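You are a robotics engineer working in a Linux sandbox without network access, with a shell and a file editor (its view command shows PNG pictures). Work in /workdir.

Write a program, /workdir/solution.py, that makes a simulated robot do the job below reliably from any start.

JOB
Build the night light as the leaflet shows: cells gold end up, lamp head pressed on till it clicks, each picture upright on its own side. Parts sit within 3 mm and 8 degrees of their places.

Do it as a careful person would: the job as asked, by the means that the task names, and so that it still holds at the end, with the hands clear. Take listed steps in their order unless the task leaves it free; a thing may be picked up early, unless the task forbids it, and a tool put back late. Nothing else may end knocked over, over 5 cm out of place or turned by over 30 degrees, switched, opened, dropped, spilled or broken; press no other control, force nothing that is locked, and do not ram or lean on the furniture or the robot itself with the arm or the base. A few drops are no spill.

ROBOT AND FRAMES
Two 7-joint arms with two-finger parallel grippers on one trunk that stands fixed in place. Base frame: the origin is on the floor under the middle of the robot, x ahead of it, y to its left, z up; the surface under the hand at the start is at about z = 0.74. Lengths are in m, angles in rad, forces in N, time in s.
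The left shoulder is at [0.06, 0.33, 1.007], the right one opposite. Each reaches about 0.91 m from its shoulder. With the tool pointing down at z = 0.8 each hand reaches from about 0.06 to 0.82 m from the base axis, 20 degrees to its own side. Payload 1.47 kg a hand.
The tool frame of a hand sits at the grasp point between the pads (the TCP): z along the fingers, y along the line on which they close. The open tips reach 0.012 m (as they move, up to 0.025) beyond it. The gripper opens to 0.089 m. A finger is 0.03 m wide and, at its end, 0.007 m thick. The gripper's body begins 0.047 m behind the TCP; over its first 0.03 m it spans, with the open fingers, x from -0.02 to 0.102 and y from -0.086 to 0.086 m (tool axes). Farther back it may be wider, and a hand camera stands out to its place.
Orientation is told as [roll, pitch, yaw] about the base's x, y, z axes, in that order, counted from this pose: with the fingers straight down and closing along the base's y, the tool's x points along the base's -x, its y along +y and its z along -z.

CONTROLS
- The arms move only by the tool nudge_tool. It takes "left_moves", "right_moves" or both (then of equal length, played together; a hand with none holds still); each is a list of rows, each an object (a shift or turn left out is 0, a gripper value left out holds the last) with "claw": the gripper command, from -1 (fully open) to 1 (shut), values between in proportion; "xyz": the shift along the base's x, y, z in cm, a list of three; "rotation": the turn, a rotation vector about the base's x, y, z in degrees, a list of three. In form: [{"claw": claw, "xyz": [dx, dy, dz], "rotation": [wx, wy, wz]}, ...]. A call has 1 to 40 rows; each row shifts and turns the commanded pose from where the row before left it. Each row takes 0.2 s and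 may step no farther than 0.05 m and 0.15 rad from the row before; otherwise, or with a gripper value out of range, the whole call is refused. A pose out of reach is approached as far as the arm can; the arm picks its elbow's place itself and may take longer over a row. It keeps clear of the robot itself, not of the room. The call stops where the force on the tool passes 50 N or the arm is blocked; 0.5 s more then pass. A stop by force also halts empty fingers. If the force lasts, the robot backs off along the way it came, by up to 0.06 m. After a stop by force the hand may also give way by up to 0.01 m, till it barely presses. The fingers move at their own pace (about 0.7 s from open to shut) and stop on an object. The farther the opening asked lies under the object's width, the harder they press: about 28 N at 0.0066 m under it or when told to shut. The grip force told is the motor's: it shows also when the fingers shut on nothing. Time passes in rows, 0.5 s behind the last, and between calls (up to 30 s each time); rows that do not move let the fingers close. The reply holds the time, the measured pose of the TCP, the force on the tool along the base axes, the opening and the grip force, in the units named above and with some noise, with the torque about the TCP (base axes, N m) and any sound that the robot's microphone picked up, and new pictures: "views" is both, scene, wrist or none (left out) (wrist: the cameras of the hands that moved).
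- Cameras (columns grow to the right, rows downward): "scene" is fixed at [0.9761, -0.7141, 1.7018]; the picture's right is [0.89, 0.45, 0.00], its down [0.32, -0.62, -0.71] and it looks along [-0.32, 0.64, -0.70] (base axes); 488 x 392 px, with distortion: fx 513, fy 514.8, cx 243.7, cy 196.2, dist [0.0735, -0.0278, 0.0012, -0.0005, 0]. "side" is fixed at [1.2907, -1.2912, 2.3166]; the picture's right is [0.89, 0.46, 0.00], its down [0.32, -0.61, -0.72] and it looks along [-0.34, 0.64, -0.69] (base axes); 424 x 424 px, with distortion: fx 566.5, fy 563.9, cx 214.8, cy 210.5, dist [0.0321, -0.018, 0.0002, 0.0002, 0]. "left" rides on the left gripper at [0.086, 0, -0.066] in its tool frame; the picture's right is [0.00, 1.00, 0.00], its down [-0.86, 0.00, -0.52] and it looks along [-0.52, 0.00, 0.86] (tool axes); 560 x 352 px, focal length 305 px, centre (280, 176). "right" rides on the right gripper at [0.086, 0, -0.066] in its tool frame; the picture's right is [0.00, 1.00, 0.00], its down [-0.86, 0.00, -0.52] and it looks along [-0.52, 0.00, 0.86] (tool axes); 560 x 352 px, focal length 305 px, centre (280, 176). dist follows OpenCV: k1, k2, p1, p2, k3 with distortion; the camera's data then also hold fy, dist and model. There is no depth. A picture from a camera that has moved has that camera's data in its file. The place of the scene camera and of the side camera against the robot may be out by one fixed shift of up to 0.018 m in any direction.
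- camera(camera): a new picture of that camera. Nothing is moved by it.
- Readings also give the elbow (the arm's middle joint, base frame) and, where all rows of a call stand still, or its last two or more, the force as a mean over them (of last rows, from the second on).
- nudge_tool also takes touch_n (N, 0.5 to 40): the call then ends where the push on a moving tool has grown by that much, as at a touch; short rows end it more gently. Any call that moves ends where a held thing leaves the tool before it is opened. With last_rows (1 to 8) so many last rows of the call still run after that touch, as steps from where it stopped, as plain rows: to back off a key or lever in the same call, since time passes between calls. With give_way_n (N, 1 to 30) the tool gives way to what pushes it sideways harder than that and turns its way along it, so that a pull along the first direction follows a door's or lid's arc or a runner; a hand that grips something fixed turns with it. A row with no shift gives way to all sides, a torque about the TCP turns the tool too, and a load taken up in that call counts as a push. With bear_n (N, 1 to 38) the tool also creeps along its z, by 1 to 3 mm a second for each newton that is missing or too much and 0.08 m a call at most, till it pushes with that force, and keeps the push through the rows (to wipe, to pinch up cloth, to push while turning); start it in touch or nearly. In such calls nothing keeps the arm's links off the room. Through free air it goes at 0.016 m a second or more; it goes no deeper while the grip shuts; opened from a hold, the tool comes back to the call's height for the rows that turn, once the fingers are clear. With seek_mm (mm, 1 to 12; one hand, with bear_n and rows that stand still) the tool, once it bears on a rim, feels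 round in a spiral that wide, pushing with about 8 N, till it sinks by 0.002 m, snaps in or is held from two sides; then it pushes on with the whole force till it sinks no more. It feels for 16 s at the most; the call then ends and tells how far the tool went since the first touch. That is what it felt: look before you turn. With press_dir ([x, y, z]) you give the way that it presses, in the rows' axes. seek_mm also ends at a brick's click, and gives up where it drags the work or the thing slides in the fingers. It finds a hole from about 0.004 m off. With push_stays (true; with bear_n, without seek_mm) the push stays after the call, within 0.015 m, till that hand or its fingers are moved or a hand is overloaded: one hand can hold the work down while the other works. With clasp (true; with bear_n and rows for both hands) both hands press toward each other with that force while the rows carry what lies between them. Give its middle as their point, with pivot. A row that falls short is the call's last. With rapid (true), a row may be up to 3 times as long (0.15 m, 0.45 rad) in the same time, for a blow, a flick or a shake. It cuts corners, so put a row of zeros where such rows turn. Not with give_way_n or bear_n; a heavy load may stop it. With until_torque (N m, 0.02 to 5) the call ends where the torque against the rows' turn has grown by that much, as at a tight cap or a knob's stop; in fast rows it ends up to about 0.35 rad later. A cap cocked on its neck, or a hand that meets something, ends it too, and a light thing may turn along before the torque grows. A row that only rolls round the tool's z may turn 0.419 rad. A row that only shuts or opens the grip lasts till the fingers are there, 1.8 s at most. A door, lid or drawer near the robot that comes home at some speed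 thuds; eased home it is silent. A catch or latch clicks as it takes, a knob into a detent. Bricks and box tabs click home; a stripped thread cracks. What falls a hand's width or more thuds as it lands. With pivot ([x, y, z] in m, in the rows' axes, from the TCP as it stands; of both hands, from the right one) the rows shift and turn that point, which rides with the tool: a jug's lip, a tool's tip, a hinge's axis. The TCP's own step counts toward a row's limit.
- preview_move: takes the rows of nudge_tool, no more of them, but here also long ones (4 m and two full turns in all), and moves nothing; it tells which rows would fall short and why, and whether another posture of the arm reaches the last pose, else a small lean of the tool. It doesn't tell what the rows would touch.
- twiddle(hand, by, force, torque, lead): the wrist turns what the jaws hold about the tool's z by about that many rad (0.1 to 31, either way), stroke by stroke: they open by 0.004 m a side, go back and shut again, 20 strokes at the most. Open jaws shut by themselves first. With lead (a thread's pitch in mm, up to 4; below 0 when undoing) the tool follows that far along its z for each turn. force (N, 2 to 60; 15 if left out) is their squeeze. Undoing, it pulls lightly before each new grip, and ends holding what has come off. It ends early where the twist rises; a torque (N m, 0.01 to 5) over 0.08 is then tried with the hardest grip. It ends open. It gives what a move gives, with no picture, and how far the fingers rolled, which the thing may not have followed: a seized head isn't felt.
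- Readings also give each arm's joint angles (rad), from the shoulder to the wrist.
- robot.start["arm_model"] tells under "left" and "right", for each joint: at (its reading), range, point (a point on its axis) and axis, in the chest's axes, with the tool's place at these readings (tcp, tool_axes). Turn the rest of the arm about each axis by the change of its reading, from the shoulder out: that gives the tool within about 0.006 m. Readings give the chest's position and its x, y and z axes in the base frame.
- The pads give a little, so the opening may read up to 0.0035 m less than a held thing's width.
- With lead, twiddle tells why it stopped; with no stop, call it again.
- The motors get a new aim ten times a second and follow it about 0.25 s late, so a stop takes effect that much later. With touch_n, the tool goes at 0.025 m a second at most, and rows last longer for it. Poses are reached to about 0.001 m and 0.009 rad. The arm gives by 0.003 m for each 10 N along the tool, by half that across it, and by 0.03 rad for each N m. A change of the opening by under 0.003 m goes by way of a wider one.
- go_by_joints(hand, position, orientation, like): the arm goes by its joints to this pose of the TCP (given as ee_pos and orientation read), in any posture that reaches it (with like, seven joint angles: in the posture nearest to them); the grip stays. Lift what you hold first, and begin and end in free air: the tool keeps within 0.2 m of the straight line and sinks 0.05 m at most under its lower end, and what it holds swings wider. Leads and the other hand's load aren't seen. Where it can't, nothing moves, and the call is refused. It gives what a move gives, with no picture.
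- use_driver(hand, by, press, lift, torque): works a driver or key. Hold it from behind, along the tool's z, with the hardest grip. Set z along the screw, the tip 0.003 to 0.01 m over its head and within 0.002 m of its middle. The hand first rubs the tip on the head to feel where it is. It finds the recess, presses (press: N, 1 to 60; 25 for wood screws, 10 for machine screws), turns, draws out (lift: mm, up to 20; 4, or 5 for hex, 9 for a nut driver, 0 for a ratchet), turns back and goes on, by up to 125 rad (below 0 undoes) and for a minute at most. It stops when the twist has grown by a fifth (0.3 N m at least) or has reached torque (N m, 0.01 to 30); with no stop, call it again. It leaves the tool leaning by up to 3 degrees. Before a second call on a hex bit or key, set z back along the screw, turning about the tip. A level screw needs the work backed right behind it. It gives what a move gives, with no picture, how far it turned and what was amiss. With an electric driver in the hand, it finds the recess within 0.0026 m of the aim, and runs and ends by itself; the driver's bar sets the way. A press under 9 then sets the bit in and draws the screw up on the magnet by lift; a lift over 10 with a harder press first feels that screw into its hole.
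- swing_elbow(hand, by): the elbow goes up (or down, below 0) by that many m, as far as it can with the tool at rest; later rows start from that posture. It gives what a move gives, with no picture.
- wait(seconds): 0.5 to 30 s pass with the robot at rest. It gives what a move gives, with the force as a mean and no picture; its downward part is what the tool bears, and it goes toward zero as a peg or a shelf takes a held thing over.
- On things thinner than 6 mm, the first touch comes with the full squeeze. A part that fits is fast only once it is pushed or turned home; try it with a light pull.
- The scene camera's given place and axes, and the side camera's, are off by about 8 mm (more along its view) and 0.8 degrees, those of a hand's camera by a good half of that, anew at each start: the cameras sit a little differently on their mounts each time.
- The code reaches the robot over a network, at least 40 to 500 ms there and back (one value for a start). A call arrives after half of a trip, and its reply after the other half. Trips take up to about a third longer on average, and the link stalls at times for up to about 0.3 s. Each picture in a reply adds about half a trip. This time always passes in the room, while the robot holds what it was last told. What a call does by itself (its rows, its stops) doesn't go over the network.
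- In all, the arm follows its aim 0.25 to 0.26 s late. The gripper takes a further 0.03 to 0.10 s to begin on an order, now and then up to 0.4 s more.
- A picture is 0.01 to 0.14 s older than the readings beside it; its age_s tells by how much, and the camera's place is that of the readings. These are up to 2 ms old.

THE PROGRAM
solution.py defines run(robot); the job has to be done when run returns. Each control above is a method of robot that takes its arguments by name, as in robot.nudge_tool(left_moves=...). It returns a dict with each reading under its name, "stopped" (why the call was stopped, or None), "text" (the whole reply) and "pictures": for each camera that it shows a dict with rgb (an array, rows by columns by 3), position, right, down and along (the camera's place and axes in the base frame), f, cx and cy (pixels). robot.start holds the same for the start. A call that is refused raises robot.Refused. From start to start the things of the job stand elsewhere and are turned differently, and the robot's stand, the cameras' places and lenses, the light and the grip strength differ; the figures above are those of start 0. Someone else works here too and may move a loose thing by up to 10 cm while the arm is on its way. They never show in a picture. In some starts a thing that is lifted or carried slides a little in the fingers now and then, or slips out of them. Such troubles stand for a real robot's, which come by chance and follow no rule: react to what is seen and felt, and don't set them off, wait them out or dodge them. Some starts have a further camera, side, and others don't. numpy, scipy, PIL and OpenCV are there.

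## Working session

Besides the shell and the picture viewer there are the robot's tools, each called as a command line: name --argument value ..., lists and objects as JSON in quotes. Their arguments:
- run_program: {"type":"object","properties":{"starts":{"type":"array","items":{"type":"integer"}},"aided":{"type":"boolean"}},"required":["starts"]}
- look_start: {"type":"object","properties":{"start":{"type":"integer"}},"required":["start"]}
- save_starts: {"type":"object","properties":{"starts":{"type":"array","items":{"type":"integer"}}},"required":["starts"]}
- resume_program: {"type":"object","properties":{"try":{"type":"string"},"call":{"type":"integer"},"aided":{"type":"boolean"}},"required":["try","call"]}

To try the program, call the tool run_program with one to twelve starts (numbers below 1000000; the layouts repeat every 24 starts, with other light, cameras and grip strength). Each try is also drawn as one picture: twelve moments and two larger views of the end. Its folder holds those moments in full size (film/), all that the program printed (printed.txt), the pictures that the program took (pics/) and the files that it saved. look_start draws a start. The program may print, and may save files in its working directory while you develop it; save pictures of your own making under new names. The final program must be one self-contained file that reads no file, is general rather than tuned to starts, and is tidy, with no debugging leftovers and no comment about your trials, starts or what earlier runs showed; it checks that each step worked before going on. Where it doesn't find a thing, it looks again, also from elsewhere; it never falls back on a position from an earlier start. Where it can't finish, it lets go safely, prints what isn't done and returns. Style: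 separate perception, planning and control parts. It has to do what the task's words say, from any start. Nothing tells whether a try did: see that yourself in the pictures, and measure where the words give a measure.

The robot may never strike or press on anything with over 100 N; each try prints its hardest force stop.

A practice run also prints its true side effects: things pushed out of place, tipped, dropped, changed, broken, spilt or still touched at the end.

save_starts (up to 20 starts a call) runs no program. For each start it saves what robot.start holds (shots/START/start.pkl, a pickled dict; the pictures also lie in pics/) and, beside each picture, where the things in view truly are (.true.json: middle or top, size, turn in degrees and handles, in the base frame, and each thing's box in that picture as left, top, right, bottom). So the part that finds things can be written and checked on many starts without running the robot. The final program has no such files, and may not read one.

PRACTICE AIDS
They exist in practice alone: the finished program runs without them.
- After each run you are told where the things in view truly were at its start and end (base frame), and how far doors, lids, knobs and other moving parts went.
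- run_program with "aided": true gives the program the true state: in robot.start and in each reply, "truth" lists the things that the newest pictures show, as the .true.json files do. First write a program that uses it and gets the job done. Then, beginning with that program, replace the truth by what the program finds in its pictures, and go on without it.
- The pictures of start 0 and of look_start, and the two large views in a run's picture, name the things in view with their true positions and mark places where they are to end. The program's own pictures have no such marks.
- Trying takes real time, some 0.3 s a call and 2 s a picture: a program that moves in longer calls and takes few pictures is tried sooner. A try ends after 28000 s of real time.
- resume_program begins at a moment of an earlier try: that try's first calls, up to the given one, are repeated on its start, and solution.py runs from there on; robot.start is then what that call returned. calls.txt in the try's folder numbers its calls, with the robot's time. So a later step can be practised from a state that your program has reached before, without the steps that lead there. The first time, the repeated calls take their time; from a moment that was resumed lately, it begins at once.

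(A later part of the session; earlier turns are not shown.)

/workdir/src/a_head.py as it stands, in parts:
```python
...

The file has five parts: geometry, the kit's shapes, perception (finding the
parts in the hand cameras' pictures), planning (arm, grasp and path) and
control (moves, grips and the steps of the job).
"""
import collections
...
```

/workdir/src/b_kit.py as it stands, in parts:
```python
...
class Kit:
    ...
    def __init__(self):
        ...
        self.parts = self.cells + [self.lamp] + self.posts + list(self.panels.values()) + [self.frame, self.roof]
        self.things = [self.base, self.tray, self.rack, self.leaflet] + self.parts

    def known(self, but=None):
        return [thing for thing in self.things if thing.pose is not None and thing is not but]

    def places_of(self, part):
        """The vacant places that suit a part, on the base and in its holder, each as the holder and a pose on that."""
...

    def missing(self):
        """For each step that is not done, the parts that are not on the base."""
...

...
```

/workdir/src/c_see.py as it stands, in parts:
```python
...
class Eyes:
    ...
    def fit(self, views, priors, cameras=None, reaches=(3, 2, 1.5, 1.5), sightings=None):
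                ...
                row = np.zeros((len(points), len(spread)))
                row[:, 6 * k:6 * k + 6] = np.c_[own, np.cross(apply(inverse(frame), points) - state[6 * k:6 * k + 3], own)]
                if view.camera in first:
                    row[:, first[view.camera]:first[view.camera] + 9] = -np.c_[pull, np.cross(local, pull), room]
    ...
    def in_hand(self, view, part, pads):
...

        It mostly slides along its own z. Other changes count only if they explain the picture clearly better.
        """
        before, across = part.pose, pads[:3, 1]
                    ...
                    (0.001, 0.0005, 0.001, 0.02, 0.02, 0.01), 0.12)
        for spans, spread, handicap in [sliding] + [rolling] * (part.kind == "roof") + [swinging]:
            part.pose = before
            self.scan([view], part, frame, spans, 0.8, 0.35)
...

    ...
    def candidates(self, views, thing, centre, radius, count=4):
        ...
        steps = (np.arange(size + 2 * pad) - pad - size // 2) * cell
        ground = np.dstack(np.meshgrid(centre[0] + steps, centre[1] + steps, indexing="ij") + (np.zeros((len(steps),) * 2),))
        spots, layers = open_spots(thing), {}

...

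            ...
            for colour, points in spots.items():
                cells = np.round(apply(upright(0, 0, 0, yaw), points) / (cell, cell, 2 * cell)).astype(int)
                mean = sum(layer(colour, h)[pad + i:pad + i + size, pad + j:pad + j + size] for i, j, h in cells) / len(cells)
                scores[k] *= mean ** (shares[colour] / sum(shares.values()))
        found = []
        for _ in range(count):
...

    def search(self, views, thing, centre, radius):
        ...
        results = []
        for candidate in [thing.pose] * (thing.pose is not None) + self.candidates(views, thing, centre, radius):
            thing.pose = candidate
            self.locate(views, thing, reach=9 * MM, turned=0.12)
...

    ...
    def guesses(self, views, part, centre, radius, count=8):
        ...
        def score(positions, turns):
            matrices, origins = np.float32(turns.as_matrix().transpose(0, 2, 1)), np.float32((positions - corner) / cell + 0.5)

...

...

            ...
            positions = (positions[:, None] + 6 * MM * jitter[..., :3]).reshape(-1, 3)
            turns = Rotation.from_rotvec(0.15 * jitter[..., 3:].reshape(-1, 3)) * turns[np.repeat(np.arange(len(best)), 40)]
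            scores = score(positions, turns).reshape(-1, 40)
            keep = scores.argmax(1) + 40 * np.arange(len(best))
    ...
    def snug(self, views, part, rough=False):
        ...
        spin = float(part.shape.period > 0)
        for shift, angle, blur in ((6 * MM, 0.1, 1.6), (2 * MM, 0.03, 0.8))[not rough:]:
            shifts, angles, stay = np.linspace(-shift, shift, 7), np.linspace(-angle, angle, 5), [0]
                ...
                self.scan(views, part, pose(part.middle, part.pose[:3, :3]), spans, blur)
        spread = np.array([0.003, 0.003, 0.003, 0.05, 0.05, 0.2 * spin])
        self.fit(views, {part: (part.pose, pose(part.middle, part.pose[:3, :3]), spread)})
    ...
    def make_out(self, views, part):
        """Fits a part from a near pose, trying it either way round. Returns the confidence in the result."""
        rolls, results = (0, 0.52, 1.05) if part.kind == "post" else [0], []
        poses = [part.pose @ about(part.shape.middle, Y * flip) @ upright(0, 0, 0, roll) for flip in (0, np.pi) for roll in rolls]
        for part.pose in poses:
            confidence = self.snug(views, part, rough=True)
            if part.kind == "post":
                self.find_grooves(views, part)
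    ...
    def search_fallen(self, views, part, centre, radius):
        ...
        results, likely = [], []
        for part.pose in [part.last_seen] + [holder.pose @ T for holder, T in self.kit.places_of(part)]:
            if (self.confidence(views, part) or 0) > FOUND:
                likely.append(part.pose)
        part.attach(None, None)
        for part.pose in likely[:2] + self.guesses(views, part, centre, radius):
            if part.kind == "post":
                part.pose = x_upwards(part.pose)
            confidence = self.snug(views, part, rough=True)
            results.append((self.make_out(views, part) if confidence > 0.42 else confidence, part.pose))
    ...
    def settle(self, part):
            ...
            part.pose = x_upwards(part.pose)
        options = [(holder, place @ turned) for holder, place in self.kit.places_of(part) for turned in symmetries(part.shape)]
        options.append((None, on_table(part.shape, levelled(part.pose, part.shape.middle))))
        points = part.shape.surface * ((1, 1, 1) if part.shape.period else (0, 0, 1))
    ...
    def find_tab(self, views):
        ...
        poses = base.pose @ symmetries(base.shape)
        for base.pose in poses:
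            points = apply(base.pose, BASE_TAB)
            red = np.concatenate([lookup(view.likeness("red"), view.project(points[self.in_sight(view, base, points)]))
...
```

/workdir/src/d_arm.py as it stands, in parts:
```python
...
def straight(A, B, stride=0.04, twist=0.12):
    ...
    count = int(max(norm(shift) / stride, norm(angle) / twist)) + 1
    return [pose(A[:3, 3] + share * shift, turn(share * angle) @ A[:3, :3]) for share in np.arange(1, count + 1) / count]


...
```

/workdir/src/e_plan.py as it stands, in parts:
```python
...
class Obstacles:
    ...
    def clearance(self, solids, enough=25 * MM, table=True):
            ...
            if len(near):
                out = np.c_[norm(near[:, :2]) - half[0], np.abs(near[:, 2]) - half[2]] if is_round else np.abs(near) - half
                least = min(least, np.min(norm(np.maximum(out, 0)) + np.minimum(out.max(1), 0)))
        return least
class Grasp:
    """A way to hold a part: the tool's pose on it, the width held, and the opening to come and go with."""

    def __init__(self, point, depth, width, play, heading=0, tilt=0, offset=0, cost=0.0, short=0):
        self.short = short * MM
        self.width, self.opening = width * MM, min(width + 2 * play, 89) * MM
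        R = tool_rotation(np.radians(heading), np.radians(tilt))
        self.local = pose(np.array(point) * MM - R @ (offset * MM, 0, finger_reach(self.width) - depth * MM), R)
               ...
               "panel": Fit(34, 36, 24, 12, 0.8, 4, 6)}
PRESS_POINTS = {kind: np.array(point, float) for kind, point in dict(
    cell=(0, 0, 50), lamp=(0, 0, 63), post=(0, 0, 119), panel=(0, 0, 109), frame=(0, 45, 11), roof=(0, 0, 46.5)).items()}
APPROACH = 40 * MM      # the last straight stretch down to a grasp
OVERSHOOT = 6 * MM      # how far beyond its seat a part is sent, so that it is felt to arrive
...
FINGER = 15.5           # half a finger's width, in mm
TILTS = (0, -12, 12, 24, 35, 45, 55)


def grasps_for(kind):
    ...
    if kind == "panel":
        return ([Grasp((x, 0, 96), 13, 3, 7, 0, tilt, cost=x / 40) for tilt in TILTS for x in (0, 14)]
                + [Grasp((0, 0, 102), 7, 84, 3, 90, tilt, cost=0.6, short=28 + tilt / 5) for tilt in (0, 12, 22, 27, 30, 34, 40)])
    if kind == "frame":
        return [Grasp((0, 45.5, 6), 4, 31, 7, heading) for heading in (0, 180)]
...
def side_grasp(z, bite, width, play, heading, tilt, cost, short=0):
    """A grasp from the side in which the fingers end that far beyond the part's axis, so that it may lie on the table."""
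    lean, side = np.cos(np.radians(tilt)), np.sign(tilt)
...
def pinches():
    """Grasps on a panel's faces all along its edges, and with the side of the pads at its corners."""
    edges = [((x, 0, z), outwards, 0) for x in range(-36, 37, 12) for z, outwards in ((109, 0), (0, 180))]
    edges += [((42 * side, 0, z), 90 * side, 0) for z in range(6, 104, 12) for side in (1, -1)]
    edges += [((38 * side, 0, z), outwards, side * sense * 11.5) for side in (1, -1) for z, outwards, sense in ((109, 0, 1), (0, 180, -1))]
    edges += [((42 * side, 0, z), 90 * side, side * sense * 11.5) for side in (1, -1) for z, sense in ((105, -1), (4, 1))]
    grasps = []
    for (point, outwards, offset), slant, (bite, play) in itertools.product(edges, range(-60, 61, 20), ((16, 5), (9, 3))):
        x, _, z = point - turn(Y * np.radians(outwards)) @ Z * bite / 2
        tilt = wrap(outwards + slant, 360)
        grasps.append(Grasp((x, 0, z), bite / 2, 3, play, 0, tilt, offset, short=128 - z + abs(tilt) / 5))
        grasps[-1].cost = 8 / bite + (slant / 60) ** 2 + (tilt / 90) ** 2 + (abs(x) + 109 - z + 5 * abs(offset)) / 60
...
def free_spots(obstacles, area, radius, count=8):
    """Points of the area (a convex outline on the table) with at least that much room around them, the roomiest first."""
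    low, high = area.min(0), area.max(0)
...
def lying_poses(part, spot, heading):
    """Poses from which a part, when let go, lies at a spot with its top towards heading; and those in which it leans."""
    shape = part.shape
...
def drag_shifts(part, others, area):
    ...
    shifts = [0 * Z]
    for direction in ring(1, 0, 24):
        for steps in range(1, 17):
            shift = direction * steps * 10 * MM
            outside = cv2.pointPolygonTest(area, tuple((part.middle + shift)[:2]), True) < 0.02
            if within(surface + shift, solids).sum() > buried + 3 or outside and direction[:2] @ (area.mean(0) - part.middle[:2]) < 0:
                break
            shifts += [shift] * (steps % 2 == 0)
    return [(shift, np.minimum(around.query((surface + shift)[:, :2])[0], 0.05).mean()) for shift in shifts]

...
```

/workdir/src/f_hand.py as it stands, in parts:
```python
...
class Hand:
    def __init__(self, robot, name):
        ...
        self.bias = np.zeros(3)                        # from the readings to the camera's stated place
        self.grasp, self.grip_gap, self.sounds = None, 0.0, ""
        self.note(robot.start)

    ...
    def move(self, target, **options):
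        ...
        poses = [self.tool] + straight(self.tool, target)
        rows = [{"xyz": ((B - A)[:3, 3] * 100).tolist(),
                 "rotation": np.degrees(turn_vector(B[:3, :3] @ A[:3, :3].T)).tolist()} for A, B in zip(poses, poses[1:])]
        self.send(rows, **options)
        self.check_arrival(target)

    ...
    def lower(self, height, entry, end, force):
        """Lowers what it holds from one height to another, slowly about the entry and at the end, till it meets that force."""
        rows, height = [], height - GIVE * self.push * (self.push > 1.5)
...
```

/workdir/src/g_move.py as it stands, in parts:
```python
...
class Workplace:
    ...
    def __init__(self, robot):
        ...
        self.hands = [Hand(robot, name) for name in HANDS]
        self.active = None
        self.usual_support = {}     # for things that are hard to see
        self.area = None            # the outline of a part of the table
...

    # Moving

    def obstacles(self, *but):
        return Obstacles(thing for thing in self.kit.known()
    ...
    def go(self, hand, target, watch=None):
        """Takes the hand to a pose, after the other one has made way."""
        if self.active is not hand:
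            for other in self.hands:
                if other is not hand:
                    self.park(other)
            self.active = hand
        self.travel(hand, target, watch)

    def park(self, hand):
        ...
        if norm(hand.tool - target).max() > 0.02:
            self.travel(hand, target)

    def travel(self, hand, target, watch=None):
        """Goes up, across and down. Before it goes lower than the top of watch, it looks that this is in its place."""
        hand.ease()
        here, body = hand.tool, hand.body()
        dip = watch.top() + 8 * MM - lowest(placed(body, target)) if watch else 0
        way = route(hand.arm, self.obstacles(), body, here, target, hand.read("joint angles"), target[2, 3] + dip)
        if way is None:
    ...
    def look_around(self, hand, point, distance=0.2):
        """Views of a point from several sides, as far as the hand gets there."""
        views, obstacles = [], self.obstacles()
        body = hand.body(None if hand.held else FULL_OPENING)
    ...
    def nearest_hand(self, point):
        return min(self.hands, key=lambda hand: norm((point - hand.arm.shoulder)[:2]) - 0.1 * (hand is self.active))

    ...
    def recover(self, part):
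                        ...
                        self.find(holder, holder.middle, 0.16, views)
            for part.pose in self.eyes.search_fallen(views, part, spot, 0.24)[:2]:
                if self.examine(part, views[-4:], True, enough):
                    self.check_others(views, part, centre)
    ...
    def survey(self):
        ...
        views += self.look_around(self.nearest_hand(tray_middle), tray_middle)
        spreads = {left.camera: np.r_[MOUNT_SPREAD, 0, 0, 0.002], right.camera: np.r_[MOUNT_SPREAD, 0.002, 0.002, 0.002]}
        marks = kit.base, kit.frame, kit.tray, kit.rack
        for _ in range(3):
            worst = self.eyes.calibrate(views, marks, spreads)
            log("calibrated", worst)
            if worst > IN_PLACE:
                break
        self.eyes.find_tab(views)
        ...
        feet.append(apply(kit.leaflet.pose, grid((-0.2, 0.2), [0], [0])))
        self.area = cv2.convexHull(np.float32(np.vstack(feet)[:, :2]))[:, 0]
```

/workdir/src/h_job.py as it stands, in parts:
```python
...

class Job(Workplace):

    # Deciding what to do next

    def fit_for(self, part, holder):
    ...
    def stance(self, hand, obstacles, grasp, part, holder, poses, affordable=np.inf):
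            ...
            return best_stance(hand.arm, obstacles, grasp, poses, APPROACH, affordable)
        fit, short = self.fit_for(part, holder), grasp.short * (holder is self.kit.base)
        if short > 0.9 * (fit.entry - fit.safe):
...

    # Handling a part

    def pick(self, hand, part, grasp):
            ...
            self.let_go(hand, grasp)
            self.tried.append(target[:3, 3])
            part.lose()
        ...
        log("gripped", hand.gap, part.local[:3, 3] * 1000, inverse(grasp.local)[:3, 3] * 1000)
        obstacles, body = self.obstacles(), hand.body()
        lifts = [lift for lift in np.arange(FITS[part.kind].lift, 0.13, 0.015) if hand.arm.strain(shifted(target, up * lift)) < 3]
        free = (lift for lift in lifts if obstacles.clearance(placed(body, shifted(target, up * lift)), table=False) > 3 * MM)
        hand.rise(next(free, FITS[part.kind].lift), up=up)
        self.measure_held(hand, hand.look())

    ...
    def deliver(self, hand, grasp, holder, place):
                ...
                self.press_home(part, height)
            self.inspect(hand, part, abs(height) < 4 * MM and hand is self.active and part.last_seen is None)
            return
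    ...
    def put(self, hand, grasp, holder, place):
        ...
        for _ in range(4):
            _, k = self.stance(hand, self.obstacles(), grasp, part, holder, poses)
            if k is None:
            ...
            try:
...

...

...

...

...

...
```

```bash
cd /workdir && rm -rf src_v5 && cp -r src src_v5 && python3 - <<'EOF'
def edit(p,*pairs):
    s=open(p).read()
    for old,new in pairs:
        if isinstance(old,tuple):
            i=s.index(old[0]); j=s.index(old[1],i); s=s[:i]+new+s[j:]
        else:
            assert s.count(old)==1,(p,old,s.count(old)); s=s.replace(old,new)
    open(p,'w').write(s)

edit('src/a_head.py',
 (('The file has five parts','"""\nimport'),'''The file has five parts: geometry, the kit's shapes, perception (finding the
parts in the hand cameras' pictures), planning (arm, grasp, path and order) and
control (moves, grips and the steps of the job).
'''))

edit('src/b_kit.py',
 ('''        self.things = [self.base, self.tray, self.rack, self.leaflet] + self.parts
''','''        self.things = [self.base, self.tray, self.rack, self.leaflet] + self.parts
        self.area = None    # the outline of the piece of table that the things stand on
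'''),
 (('    def places_of(','    def missing('),'''    def at_rest(self, but=None):
        """The known things that are in no hand."""
        return [thing for thing in self.known(but) if thing.root in self.things]

    def places_of(self, part):
        """The vacant places that suit a part, on the base and in its holder: each the holder and a pose on that."""
        places = [(self.base, T) for step in self.steps() for other, T in zip(*step) if other.name == part.name]
        places += {"cell": [(self.tray, T) for T in TRAY_CELLS],
                   "post": [(self.tray, T @ seat(0, 0, 0, k)) for T in TRAY_POSTS for k in range(4)],
                   "panel": [(self.rack, T) for T in RACK_SLOTS]}.get(part.kind, [])
        feet = [other.pose[:3, 3] for other in self.known(but=part) if other.kind == part.kind]
        return [(holder, T) for holder, T in places
                if all(norm(foot - (holder.pose @ T)[:3, 3]) > 8 * MM for foot in feet)]

'''))

edit('src/c_see.py',
 ('''                row[:, 6 * k:6 * k + 6] = np.c_[own, np.cross(apply(inverse(frame), points) - state[6 * k:6 * k + 3], own)]
''','''                levers = apply(inverse(frame), points) - state[6 * k:6 * k + 3]
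                row[:, 6 * k:6 * k + 6] = np.c_[own, np.cross(levers, own)]
'''),
 ('''        ground = np.dstack(np.meshgrid(centre[0] + steps, centre[1] + steps, indexing="ij") + (np.zeros((len(steps),) * 2),))
''','''        ground = grid(centre[0] + steps, centre[1] + steps, [0]).reshape(len(steps), len(steps), 3)
'''),
 (('''                cells = np.round(apply(upright''','''        found = []'''),'''                cells = np.round(apply(upright(0, 0, 0, yaw), points) / (cell, cell, 2 * cell)).astype(int)
                total = sum(layer(colour, h)[i:i + size, j:j + size] for i, j, h in cells + (pad, pad, 0))
                scores[k] *= (total / len(cells)) ** (shares[colour] / sum(shares.values()))
'''),
 (('''            matrices, origins = np.float32''','''\n            def at('''),'''            matrices = np.float32(turns.as_matrix().transpose(0, 2, 1))
            origins = np.float32((positions - corner) / cell + 0.5)
'''),
 ('''            turns = Rotation.from_rotvec(0.15 * jitter[..., 3:].reshape(-1, 3)) * turns[np.repeat(np.arange(len(best)), 40)]
''','''            turns = turns[np.repeat(np.arange(len(best)), 40)]
            turns = Rotation.from_rotvec(0.15 * jitter[..., 3:].reshape(-1, 3)) * turns
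'''),
 (('''        for shift, angle, blur in ((6 * MM, 0.1, 1.6), (2 * MM''','''        spread = np.array([0.003, 0.003, 0.003'''),'''        coarse, fine = (6 * MM, 0.1, 1.6), (2 * MM, 0.03, 0.8)
        for shift, angle, blur in [coarse, fine] if rough else [fine]:
            shifts, angles = np.linspace(-shift, shift, 7), np.linspace(-angle, angle, 5)
            spins = np.unique(angles[::2] * spin)
            for spans in ([shifts] * 3 + [[0]] * 3, [shifts[1::2]] * 3 + [angles, angles, spins]):
                self.scan(views, part, pose(part.middle, part.pose[:3, :3]), spans, blur)
'''),
 (('''        rolls, results = (0, 0.52''','''            confidence = self.snug(views, part, rough=True)\n            if part.kind == "post":'''),'''        start, results = part.pose, []
        for flip, roll in itertools.product((0, np.pi), (0, 0.52, 1.05) if part.kind == "post" else [0]):
            part.pose = start @ about(part.shape.middle, Y * flip) @ upright(0, 0, 0, roll)
'''),
 ('''        for part.pose in [part.last_seen] + [holder.pose @ T for holder, T in self.kit.places_of(part)]:
            if (self.confidence(views, part) or 0) > FOUND:
                likely.append(part.pose)
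''','''        for guess in [part.last_seen] + [holder.pose @ T for holder, T in self.kit.places_of(part)]:
            part.pose = guess
            if (self.confidence(views, part) or 0) > FOUND:
                likely.append(guess)
'''),
 ('''        for part.pose in likely[:2] + self.guesses(views, part, centre, radius):
            if part.kind == "post":
                part.pose = x_upwards(part.pose)
''','''        for guess in likely[:2] + self.guesses(views, part, centre, radius):
            part.pose = x_upwards(guess) if part.kind == "post" else guess
'''),
 ('''        options = [(holder, place @ turned) for holder, place in self.kit.places_of(part) for turned in symmetries(part.shape)]
''','''        options = [(holder, T) for holder, place in self.kit.places_of(part) for T in place @ symmetries(part.shape)]
'''),
 ('''        for base.pose in poses:
''','''        for T in poses:
            base.pose = T
'''),
 ('''        for candidate in [thing.pose] * (thing.pose is not None) + self.candidates(views, thing, centre, radius):
''','''        believed = [] if thing.pose is None else [thing.pose]
        for candidate in believed + self.candidates(views, thing, centre, radius):
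'''),
 ('''        for spans, spread, handicap in [sliding] + [rolling] * (part.kind == "roof") + [swinging]:
''','''        for spans, spread, handicap in (sliding, rolling, swinging) if part.kind == "roof" else (sliding, swinging):
'''),
 ('''        It mostly slides along its own z. Other changes count only if they explain the picture clearly better.
''','''        It mostly slides along its own z. That it has rolled on a round knob, or swung between the pads,
        counts only if it explains the picture clearly better.
'''))

edit('src/d_arm.py',
 ('''    return [pose(A[:3, 3] + share * shift, turn(share * angle) @ A[:3, :3]) for share in np.arange(1, count + 1) / count]
''','''    shares = np.arange(1, count + 1) / count
    return [pose(A[:3, 3] + share * shift, turn(share * angle) @ A[:3, :3]) for share in shares]
'''))

edit('src/e_plan.py',
 ('''                out = np.c_[norm(near[:, :2]) - half[0], np.abs(near[:, 2]) - half[2]] if is_round else np.abs(near) - half
''','''                out = np.abs(near) - half
                if is_round:
                    out = np.c_[norm(near[:, :2]) - half[0], out[:, 2]]
'''),
 ('''    """A way to hold a part: the tool's pose on it, the width held, and the opening to come and go with."""
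''','''    """A way to hold a part: the tool's pose on it, the width held, and the opening to come and go with.

    In mm and degrees: the point of the part that lies between the pads, depth behind their tips and offset beside
    their middle; the play on each side when open; how far short of its seat on the base the part has to be let go.
    """
'''),
 (('PRESS_POINTS = {','APPROACH = '),'''PRESS_POINTS = {"cell": 50 * Z, "lamp": 63 * Z, "post": 119 * Z, "panel": 109 * Z,
                "frame": 45 * Y + 11 * Z, "roof": 46.5 * Z}
'''),
 (('''        return ([Grasp((x, 0, 96)''','''    if kind == "frame":'''),'''        by_faces = [Grasp((x, 0, 96), 13, 3, 7, 0, tilt, cost=x / 40) for tilt in TILTS for x in (0, 14)]
        return by_faces + [Grasp((0, 0, 102), 7, 84, 3, 90, tilt, cost=0.6, short=28 + tilt / 5)
                           for tilt in (0, 12, 22, 27, 30, 34, 40)]
'''),
 ('''"""A grasp from the side in which the fingers end that far beyond the part's axis, so that it may lie on the table."""''',
  '''"""A grasp from the side whose fingers end bite beyond the part's axis, so that the part may lie on the table."""'''),
 (('''    edges = [((x, 0, z), outwards, 0)''','''        x, _, z = point'''),'''    edges = [((x, 0, z), outwards, 0) for x in range(-36, 37, 12) for z, outwards in ((109, 0), (0, 180))]
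    edges += [((42 * side, 0, z), 90 * side, 0) for z in range(6, 104, 12) for side in (1, -1)]
    for side in (1, -1):
        aside = 11.5 * side
        edges += [((38 * side, 0, 109), 0, aside), ((38 * side, 0, 0), 180, -aside),
                  ((42 * side, 0, 105), 90 * side, -aside), ((42 * side, 0, 4), 90 * side, aside)]
    grasps, slants, bites = [], range(-60, 61, 20), ((16, 5), (9, 3))
    for (point, outwards, offset), slant, (bite, play) in itertools.product(edges, slants, bites):
'''),
 ('''"""Points of the area (a convex outline on the table) with at least that much room around them, the roomiest first."""''',
  '''"""Points within a convex outline on the table with at least that much room around them, the roomiest first."""'''),
 ('''"""Poses from which a part, when let go, lies at a spot with its top towards heading; and those in which it leans."""''',
  '''"""The poses in which a part lies at a spot with its top towards heading, and those from which it tips there."""'''),
 ('''            if within(surface + shift, solids).sum() > buried + 3 or outside and direction[:2] @ (area.mean(0) - part.middle[:2]) < 0:
                break
            shifts += [shift] * (steps % 2 == 0)
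''','''            if within(surface + shift, solids).sum() > buried + 3 or outside and outwards:
                break
            if steps % 2 == 0:
                shifts.append(shift)
'''),
 ('''    for direction in ring(1, 0, 24):
''','''    for direction in ring(1, 0, 24):
        outwards = direction[:2] @ (area.mean(0) - part.middle[:2]) < 0
'''))

edit('src/f_hand.py',
 ('''        rows = [{"xyz": ((B - A)[:3, 3] * 100).tolist(),
                 "rotation": np.degrees(turn_vector(B[:3, :3] @ A[:3, :3].T)).tolist()} for A, B in zip(poses, poses[1:])]
''','''        rows = [{"xyz": ((B - A)[:3, 3] * 100).tolist(),
                 "rotation": np.degrees(turn_vector(B[:3, :3] @ A[:3, :3].T)).tolist()}
                for A, B in zip(poses, poses[1:])]
'''),
 ('''"""Lowers what it holds from one height to another, slowly about the entry and at the end, till it meets that force."""''',
  '''"""Lowers what it holds from height to end, slowly about the entry and the end, till it meets that force."""'''),
 ('''        self.grasp, self.grip_gap, self.sounds = None, 0.0, ""
''','''        self.active = False                            # whether it is the one at work
        self.grasp, self.grip_gap, self.sounds = None, 0.0, ""
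'''))
EOF
sed -n '/def in_hand/,/def height_in_place/p' src/c_see.py | head -12
```

```text
    def in_hand(self, view, part, pads):
        """Measures how a held part sits between the pads, and returns the support for that.

        It mostly slides along its own z. That it has rolled on a round knob, or swung between the pads,
        counts only if it explains the picture clearly better.
        """
        before, across = part.pose, pads[:3, 1]
        along = before[:3, 2] if abs(across @ before[:3, 2]) < 0.7 else pads[:3, 2]
        along = unit(along - across * (across @ along))
        frame = pose(pads[:3, 3], np.c_[np.cross(across, along), across, along])
        slides, stay, best = np.arange(-18, 12, 0.5) * MM, [0], (-1, before)
        sliding = [stay, stay, slides, stay, stay, stay], (0.0004, 0.0003, 0.001, 0.003, 0.002, 0.005), 0
```

```bash
cd /workdir && cat > src/e_plan2.py <<'EOF'

# ----------------------------------------------------------------------------
# Planning: the next move
# ----------------------------------------------------------------------------

NO_PLAN = np.inf, None


class Planner:
    """Decides which part goes where next, and by which hand and grasp. A plan is a cost and a Move or a Drag."""

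    def __init__(self, kit, hands):
        self.kit, self.hands = kit, hands
        self.tried = []     # points at which a part was missed, pressed on or laid down

    def obstacles(self, but=None):
        return Obstacles(self.kit.at_rest(but))

    def fit_for(self, part, holder):
        return (FITS if holder is self.kit.base else HOLDER_FITS)[part.kind]

    def short_for(self, grasp, holder):
        """How far over its seat a part is let go."""
        return grasp.short if holder is self.kit.base else 0

    def times_tried(self, point):
        return sum(norm(point - other) < 0.02 for other in self.tried)

    def remoteness(self, point):
        """How far a point is from where the nearer arm works best."""
        return abs(min(norm((point - hand.arm.shoulder)[:2]) for hand in self.hands) - 0.53)

    # Moves from one place to another

    def stance(self, hand, obstacles, grasp, part, holder, poses, affordable=np.inf):
        """Of the poses on a holder (or on the table) the best to bring a part to with a grasp: its cost and index."""
        if holder is None:
            return best_stance(hand.arm, obstacles, grasp, poses, APPROACH, affordable)
        fit, short = self.fit_for(part, holder), self.short_for(grasp, holder)
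        if short > 0.9 * (fit.entry - fit.safe):
            return NO_PLAN
        poses = shifted(holder.pose @ poses, Z * short)
        return best_stance(hand.arm, obstacles, grasp, poses, fit.hover - short, affordable)

    def plan(self, part, grasps, goals, best=NO_PLAN):
        """The cheapest plan that brings a part to a goal (a holder, poses on it, a cost); best if none is cheaper."""
        obstacles, turns = self.obstacles(part), symmetries(part.shape)
        for grasp, hand in itertools.product(sorted(grasps, key=lambda grasp: grasp.cost), self.hands):
            cost = grasp.cost + 0.08 * (not hand.active)
            pick, k = best_stance(hand.arm, obstacles, grasp, part.pose @ turns, APPROACH, best[0] - cost)
            if k is None:
                continue
            cost += pick * (1 + self.times_tried((part.pose @ turns[k] @ grasp.local)[:3, 3]))
            for holder, poses, extra in goals:
                if cost + extra < best[0]:
                    put, n = self.stance(hand, obstacles, grasp, part, holder, poses, best[0] - cost - extra)
                    if cost + put + extra < best[0]:
                        best = cost + put + extra, Move(part, turns[k], hand, grasp, holder, poses[n])
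        return best

    def plan_fitting(self, part, place):
        goals = [(self.kit.base, place @ symmetries(part.shape), 0)]
        best = self.plan(part, grasps_for(part.kind), goals)
        if best[0] > BRUSHING and part.parent is None and part.kind in ("post", "panel", "frame"):
            return self.plan(part, rescue_grasps_for(part.kind), goals, best)
        return best

    def plan_pressing(self, part):
        """The hand and the tool pose with which shut fingers touch a part to press it home; None if no hand can."""
        obstacles, point, options = self.obstacles(part), PRESS_POINTS[part.kind], []
        poses = part.pose @ symmetries(part.shape)
        heights = poses[:, 2] @ np.r_[point * MM, 1]
        poses = poses[heights > heights.max() - MM]
        for tilt, heading, hand in itertools.product((0, 12, 24, 35), (0, 90, 180, 270), self.hands):
            grasp = Grasp(point, 0, 0, 0, heading, tilt)
            cost, k = best_stance(hand.arm, obstacles, grasp, poses, 0.02, np.inf)
            if k is not None:
                options.append((cost + grasp.cost + 0.1 * (not hand.active), (hand, poses[k] @ grasp.local)))
        return cheapest(options)[1]

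    def lift_for(self, hand, up):
        """How far the part just gripped has to be lifted along up to be clear of everything."""
        obstacles, body, least = self.obstacles(), hand.body(), FITS[hand.held.kind].lift
        for lift in np.arange(least, 0.13, 0.015):
            T = shifted(hand.tool, up * lift)
            if hand.arm.strain(T) < 3 and obstacles.clearance(placed(body, T), table=False) > 3 * MM:
                return lift
        return least

    # Stopovers, for a part that has to be gripped anew

    def holder_goals(self, part, holders):
        """The vacant places of a part in those holders, as goals."""
        goals = []
        for holder in holders:
            places = [T @ symmetries(part.shape) for owner, T in self.kit.places_of(part)
                      if owner is holder and (part.parent is not holder or norm((T - part.local)[:3, 3]) > MM)]
            if places:
                goals.append((holder, np.concatenate(places), 0 if holder is self.kit.base else 0.5))
        return goals

    def outlook(self, part):
        """A function that tells, for poses of a part on the table, what it costs to get it from there into a holder."""
        obstacles, ways = self.obstacles(part), []
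        goals = self.holder_goals(part, (self.kit.base, self.kit.tray, self.kit.rack))
        for grasp, hand in itertools.product(grasps_for(part.kind) + rescue_grasps_for(part.kind), self.hands):
            costs = [self.stance(hand, obstacles, grasp, part, holder, poses, NO_OUTLOOK - grasp.cost)[0] + extra
                     for holder, poses, extra in goals]
            ways.append((grasp.cost + min(costs, default=np.inf), hand, grasp))

        def cost_from(poses):
            best = NO_OUTLOOK
            for cost, hand, grasp in sorted(ways, key=lambda way: way[0]):
                if cost < best:
                    best = min(best, cost + best_stance(hand.arm, obstacles, grasp, poses, APPROACH, best - cost)[0])
            return best

        return cost_from

    def standing_goals(self, part, obstacles, outlook):
        shape, goals = part.shape, []
        yaws = np.array([upright(0, 0, 0, yaw) for yaw in np.arange(24) * np.pi / 12])
        for spot in free_spots(obstacles, self.kit.area, norm(shape.surface[:, :2]).max() + 0.02):
            cost = outlook(shifted(yaws, spot)) + 2 * self.remoteness(spot) + self.times_tried(spot)
            goals.append((None, shifted(yaws, spot), cost))
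            if part.kind == "roof":     # let go at this slant, it drops on its foot
                slanted = on_table(shape, pose(rotation=turn(Y * np.radians(55))) @ pose(-shape.middle))
                goals.append((None, shifted(yaws @ slanted, spot * (1, 1, 0)), cost + 3))
        return goals

    def lying_goals(self, part, obstacles, outlook):
        goals = []
        for spot, heading in itertools.product(free_spots(obstacles, self.kit.area, 0.04), np.arange(12) * np.pi / 6):
            flat, tipped = lying_poses(part, spot, heading)
            room = obstacles.clearance(part.shape.at(flat[0]), 0.04, table=False)
            if room > 0.012:
                cost = 1 + outlook(flat) + 4 * self.remoteness(spot) + (0.04 - room) / 0.02 + 2 * self.times_tried(spot)
                goals.append((None, flat, cost))
                if len(tipped):
                    goals.append((None, tipped, cost + 2))
        return goals

    def table_goals(self, part, outlook):
        """Poses on the table at which a part can be set down, as goals."""
        obstacles, goals = self.obstacles(part), []
        if part.kind not in ("post", "panel"):
            goals += self.standing_goals(part, obstacles, outlook)
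        if part.kind not in ("frame", "roof"):
            goals += self.lying_goals(part, obstacles, outlook)
        return sorted(goals, key=lambda goal: goal[2])

    def plan_setting_down(self, hand):
        """The holder (None for the table) and the pose to which the held part can be brought; None if there is none."""
        part, obstacles, options = hand.held, self.obstacles(), []
        goals = self.holder_goals(part, (self.kit.tray, self.kit.rack)) + self.table_goals(part, self.outlook(part))
        for holder, poses, extra in goals:
            cost, k = self.stance(hand, obstacles, hand.grasp, part, holder, poses)
            if k is not None:
                options.append((cost + extra, (holder, poses[k])))
        return cheapest(options)[1]

    # Drags, for a part that can't be gripped where it is

    def stroke(self, part, obstacles, point, shift):
        """The Drag with which shut fingers, pressed on a point of a part, go by that shift; None if no hand can."""
        poses = np.array([upright(*point, yaw) for yaw in np.arange(12) * np.pi / 6])
        for tilt, hand in itertools.product((0, 20, 40), self.hands):
            grasp = Grasp((0, 0, FINGER * np.sin(np.radians(tilt))), 0, 0, 0, 0, tilt)
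            for start in poses @ grasp.local:
                way = np.array([shifted(start, shift * share) for share in (0, 1, 0.5, 0.25, 0.75)])
                in_reach = hand.arm.strain(shifted(way, Z * 0.02)).max() < 2
                if in_reach and all(crowding(obstacles, grasp, T) < 3 for T in way):
                    return Drag(part, hand, start, shift)
        return None

    def freeing_drag(self, part, outlook):
        """A Drag that brings a lying part to where it can be gripped, or at least towards more room; or None."""
        obstacles, surface, middle = self.obstacles(part), apply(part.pose, part.shape.surface), part.middle
        if part.parent or np.ptp(surface[:, 2]) > 75 * MM:
            return None
        lying = on_table(part.shape, levelled(part.pose, part.shape.middle)) @ symmetries(part.shape)
        here, *others = [(outlook(shifted(lying, shift)) + 25 * self.remoteness(middle + shift) - 100 * room, shift)
                         for shift, room in drag_shifts(part, self.kit.known(but=part), self.kit.area)]
        better = sorted((option for option in others if option[0] < here[0] - 0.2), key=lambda option: option[0])
        for (_, shift), (ahead, aside) in itertools.product(better[:20], DRAG_POINTS):
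            point = middle + (ahead * unit(shift) + aside * np.cross(Z, unit(shift))) * MM
            under = surface[norm((surface - point)[:, :2]) < 6 * MM]
            if len(under) and (drag := self.stroke(part, obstacles, np.r_[point[:2], under[:, 2].max()], shift)):
                return drag
        return None

    def righting_drag(self, part):
        """For a part that stands askew in its place on the base, the Drag that draws its top back; else None."""
        top = PRESS_POINTS[part.kind] * MM
        for holder, place in self.kit.places_of(part):
            seated, point = holder.pose @ place, apply(part.pose, top)
            shift = (apply(seated, top) - point) * (1, 1, 0)
            askew = norm((seated - part.pose)[:3, 3]) < 5 * MM and 2 * MM < norm(shift) < 18 * MM
            if holder is self.kit.base and askew and self.times_tried(point) < 2:
                return self.stroke(part, self.obstacles(part), point, shift)
        return None

    # The choice

    def plan_detour(self, part, best):
        """For a part that can't well be fitted from where it is: a stopover, or else a drag, or else best."""
        grasps = grasps_for(part.kind) + rescue_grasps_for(part.kind)
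        best = self.plan(part, grasps, self.holder_goals(part, (self.kit.tray, self.kit.rack)), best)
        if best[0] < BRUSHING:
            return best
        outlook = self.outlook(part)
        best = self.plan(part, grasps, self.table_goals(part, outlook), best)
        drag = self.freeing_drag(part, outlook) if best[0] > BRUSHING else None
        return (BRUSHING, drag) if drag else best

    def share_out(self, parts):
        """A plan for each part of a step, with the step's places shared out so that all are easy to reach."""
        plans = [[self.plan_fitting(part, T) for holder, T in self.kit.places_of(part) if holder is self.kit.base]
                 or [NO_PLAN] for part in parts]
        orders = list(itertools.permutations(range(min(map(len, plans))), len(parts))) or [[0] * len(parts)]
        shares = ([own[k] for own, k in zip(plans, order)] for order in orders)
        return min(shares, key=lambda share: sum(min(cost, 50) for cost, _ in share))

    def choose(self, parts, stopover=False):
        """The next move with the parts of a step, or None: the hardest of those that go well, fallen parts first."""
        for part in parts:
            if not stopover and (drag := self.righting_drag(part)):
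                return drag
        plans = []
        for part, (cost, move) in zip(parts, self.share_out(parts)):
            if cost > BRUSHING or stopover:
                cost, move = self.plan_detour(part, (cost + BRUSHING * stopover, move))
            if move:
                plans.append(((cost < BRUSHING, part.parent is None, cost), move))
        log("cost", max([plan[0] for plan in plans], default=[99])[-1])
        return max(plans, key=lambda plan: plan[0], default=NO_PLAN)[1]


def cheapest(options):
    return min(options, key=lambda option: option[0], default=NO_PLAN)
EOF
python3 - <<'EOF'
exec(open('/dev/stdin').read()) if False else None
def edit(p,*pairs):
    s=open(p).read()
    for old,new in pairs:
        if isinstance(old,tuple):
            i=s.index(old[0]); j=s.index(old[1],i); s=s[:i]+new+s[j:]
        else:
            assert s.count(old)>=1,(p,old); s=s.replace(old,new)
    open(p,'w').write(s)
edit('/workdir/src/e_plan.py',('TILTS = (0, -12, 12, 24, 35, 45, 55)\n','''TILTS = (0, -12, 12, 24, 35, 45, 55)
DRAG_POINTS = (15, 0), (0, 0), (35, 0), (20, 25), (20, -25), (-20, 0)   # ahead of and beside a part's middle, in mm
'''))
edit('/workdir/src/g_move.py',
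 (('        self.active = None\n','\n    # Moving'),'''        self.planner = Planner(self.kit, self.hands)
        self.usual_support = {}     # for things that are hard to see
        self.knocked = {}           # parts that may be pushed askew, each with the part that fell against it
'''),
 (('    def obstacles(self','    def go('),''),
 ('''        if self.active is not hand:
            for other in self.hands:
                if other is not hand:
                    self.park(other)
            self.active = hand
''','''        if not hand.active:
            for other in self.hands:
                if other is not hand:
                    self.park(other)
            hand.active = True
'''),
 ('''            self.travel(hand, target)

''','''            self.travel(hand, target)
        hand.active = False

'''),
 ('''        here, body = hand.tool, hand.body()
''','''        here, body, obstacles = hand.tool, hand.body(), self.planner.obstacles()
'''),
 ('route(hand.arm, self.obstacles(), body','route(hand.arm, obstacles, body'),
 ('views, obstacles = [], self.obstacles()','views, obstacles = [], self.planner.obstacles()'),
 ('0.1 * (hand is self.active)','0.1 * hand.active'),
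 ('''            for part.pose in self.eyes.search_fallen(views, part, spot, 0.24)[:2]:
''','''            for guess in self.eyes.search_fallen(views, part, spot, 0.24)[:2]:
                part.pose = guess
'''),
 ('''        spreads = {left.camera: np.r_[MOUNT_SPREAD, 0, 0, 0.002], right.camera: np.r_[MOUNT_SPREAD, 0.002, 0.002, 0.002]}
''','''        spreads = {left.camera: np.r_[MOUNT_SPREAD, 0, 0, 0.002],
                   right.camera: np.r_[MOUNT_SPREAD, 0.002, 0.002, 0.002]}
'''),
 ('''            worst = self.eyes.calibrate(views, marks, spreads)
            log("calibrated", worst)
            if worst > IN_PLACE:
''','''            if self.eyes.calibrate(views, marks, spreads) > IN_PLACE:
'''),
 ('self.area = cv2','kit.area = cv2'))
edit('/workdir/src/h_job.py',
 (('class Job(Workplace):','    # Handling a part'),'''class Job(Workplace):
    """Carries out the planner's moves and checks each of them."""

'''),
 (('''        obstacles, body = self.obstacles(), hand.body()
        lifts''','''        self.measure_held(hand, hand.look())'''),'''        hand.rise(self.planner.lift_for(hand, up), up=up)
'''),
 ('self.tried.append','self.planner.tried.append'),
 ('abs(height) < 4 * MM and hand is self.active and','abs(height) < 4 * MM and hand.active and'),
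 ('self.stance(hand, self.obstacles(), grasp','self.planner.stance(hand, self.planner.obstacles(), grasp'),
 ('''                hover = shifted(holder.pose @ poses[k] @ inverse(part.local), Z * self.fit_for(part, holder).hover)
                self.go(hand, hover, watch=holder)
''','''                seated = holder.pose @ poses[k] @ inverse(part.local)
                self.go(hand, shifted(seated, Z * self.planner.fit_for(part, holder).hover), watch=holder)
'''),
 ('grasp.short * (holder is self.kit.base)','self.planner.short_for(grasp, holder)'),
 ('''"""One try from above, down to short of the seat. Returns how far the part ended over that, or None if it met the rim."""''',
  '''"""One try, down to short of the seat. Returns how far the part ended over that; None if it met the rim."""'''),
 ('fit, seated = self.fit_for(','fit, seated = self.planner.fit_for('),
 (('''        obstacles, point = self.obstacles(part), PRESS_POINTS''','''        hand.set_opening(0)'''),'''        plan = self.planner.plan_pressing(part)
        if plan is None:
            raise Setback(f"the {part.name} can't be pressed home")
        hand, target = plan
'''),
 (('''        part, grasp, obstacles, options = hand.held''','''    # The whole job'''),'''        plan = self.planner.plan_setting_down(hand)
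        if plan is None:
            raise Setback(f"there is no place to set the {hand.held.name} down")
        self.deliver(hand, hand.grasp, *plan)

'''),
 ('''    def carry_out(self, move):
        if isinstance''','''    def move_one_of(self, parts, stopover=False):
        move = self.planner.choose(parts, stopover)
        if move is None:
            raise Setback(f"no grasp reaches both the {parts[0].name} and its place")
        if isinstance'''),
 ('self.carry_out(self.choose([fallen], stopover=True))','self.move_one_of([fallen], stopover=True)'),
 ('self.carry_out(self.choose(self.kit.missing()[0]))','self.move_one_of(self.kit.missing()[0])'),
 ('if self.area is None:','if self.kit.area is None:'),
 ('key=lambda hand: hand is not self.active','key=lambda hand: not hand.active'))
edit('/workdir/tmp/harness.py',('area=job.area','area=job.kit.area'),("active=job.active and job.active.name","active=[h.active for h in job.hands]"))
edit('/workdir/tmp/pl.py',("job.area=J['area']","job.kit.area=J['area']"))
edit('/workdir/tmp/bench.py',("try: m=job.choose([part])\n        except Setback as e: out.append('STUCK'); break","m=job.planner.choose([part])\n        if m is None: out.append('STUCK'); break"),('job.tried','job.planner.tried'))
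edit('/workdir/tmp/stress2.py',("job.obstacles(*[t for t, _ in watch.family()])","Obstacles(t for t in job.kit.at_rest() if t.root is not watch)"))
EOF
mv src/e_plan2.py src/e_z_next.py; ls src; python3 tmp/clean.py && python3 tmp/unused.py; awk 'length>120' solution.py; timeout 400 python3 tmp/dry.py 3 19
```

```text
a_head.py
b_kit.py
c_see.py
d_arm.py
e_plan.py
e_z_next.py
f_hand.py
g_move.py
h_job.py
i_run.py
2369 lines; longest 120
long lines 0
3 5s 257 84 views8/5 ceL-12:0.2 ceL-0:0.5 laL-0:0.0 poL-0:0.1 poL-0:0.1 poL-0:0.0 poL-0:0.0 clR27e:1.4 stL24:0.6 caL24:0.8 moR-0:0.2 toR-0:0.0 roR12:0.1
19 5s 253 82 views8/5 ceL-12:0.3 ceL-0:0.5 laR-0:0.1 poR12:0.1 poR-0:0.1 poR12:0.1 poR-0:0.0 clR30e:2.4 stR12e:1.0 caR22e:1.3 moR12:0.2 toR-0:0.0 roR-0:0.0
```

```bash
cd /workdir; ls; wc -l solution.py
```

```text
__pycache__
build.sh
pics
runs
shots
solution.py
src
src_v1
src_v2
src_v3
src_v4
src_v5
start0
tmp
2368 solution.py
```

```bash
cd /workdir; python3 tmp/clean.py; python3 tmp/unused.py; wc -l solution.py; cp solution.py tmp/clean_v6.py; cp -r src src_v6; sed -n 1,60p solution.py
```

```text
2369 lines; longest 120
long lines 0
2368 solution.py
"""Builds the night light kit as its leaflet shows.

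The file has five parts: geometry, the kit's shapes, perception (finding the
parts in the hand cameras' pictures), planning (arm, grasp, path and order) and
control (moves, grips and the steps of the job).
"""
import collections
import contextlib
import functools
import itertools

import cv2
import numpy as np
from scipy.ndimage import distance_transform_edt
from scipy.spatial import cKDTree
from scipy.spatial.transform import Rotation

MM = 0.001
HANDS = ("left", "right")
X, Y, Z = np.eye(3)


# ----------------------------------------------------------------------------
# Geometry: poses are 4 x 4 matrices
# ----------------------------------------------------------------------------

def pose(position=(0, 0, 0), rotation=None):
    T = np.eye(4)
    T[:3, 3] = position
    if rotation is not None:
        T[:3, :3] = rotation
    return T


def turn(vector):
    return cv2.Rodrigues(np.asarray(vector, float))[0]


def turn_vector(R):
    return Rotation.from_matrix(R).as_rotvec()


def upright(x, y, z, yaw=0.0):
    return pose((x, y, z), turn(Z * yaw))


def about(point, vector):
    """The turn about an axis through that point."""
    R = turn(vector)
    return pose(point - R @ point, R)


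def inverse(T):
    return pose(-T[:3, :3].T @ T[:3, 3], T[:3, :3].T)


def rigid(T):
    """The pose without the rounding errors that it has gathered."""
    return None if T is None else pose(T[:3, 3], Rotation.from_matrix(T[:3, :3]).as_matrix())
```

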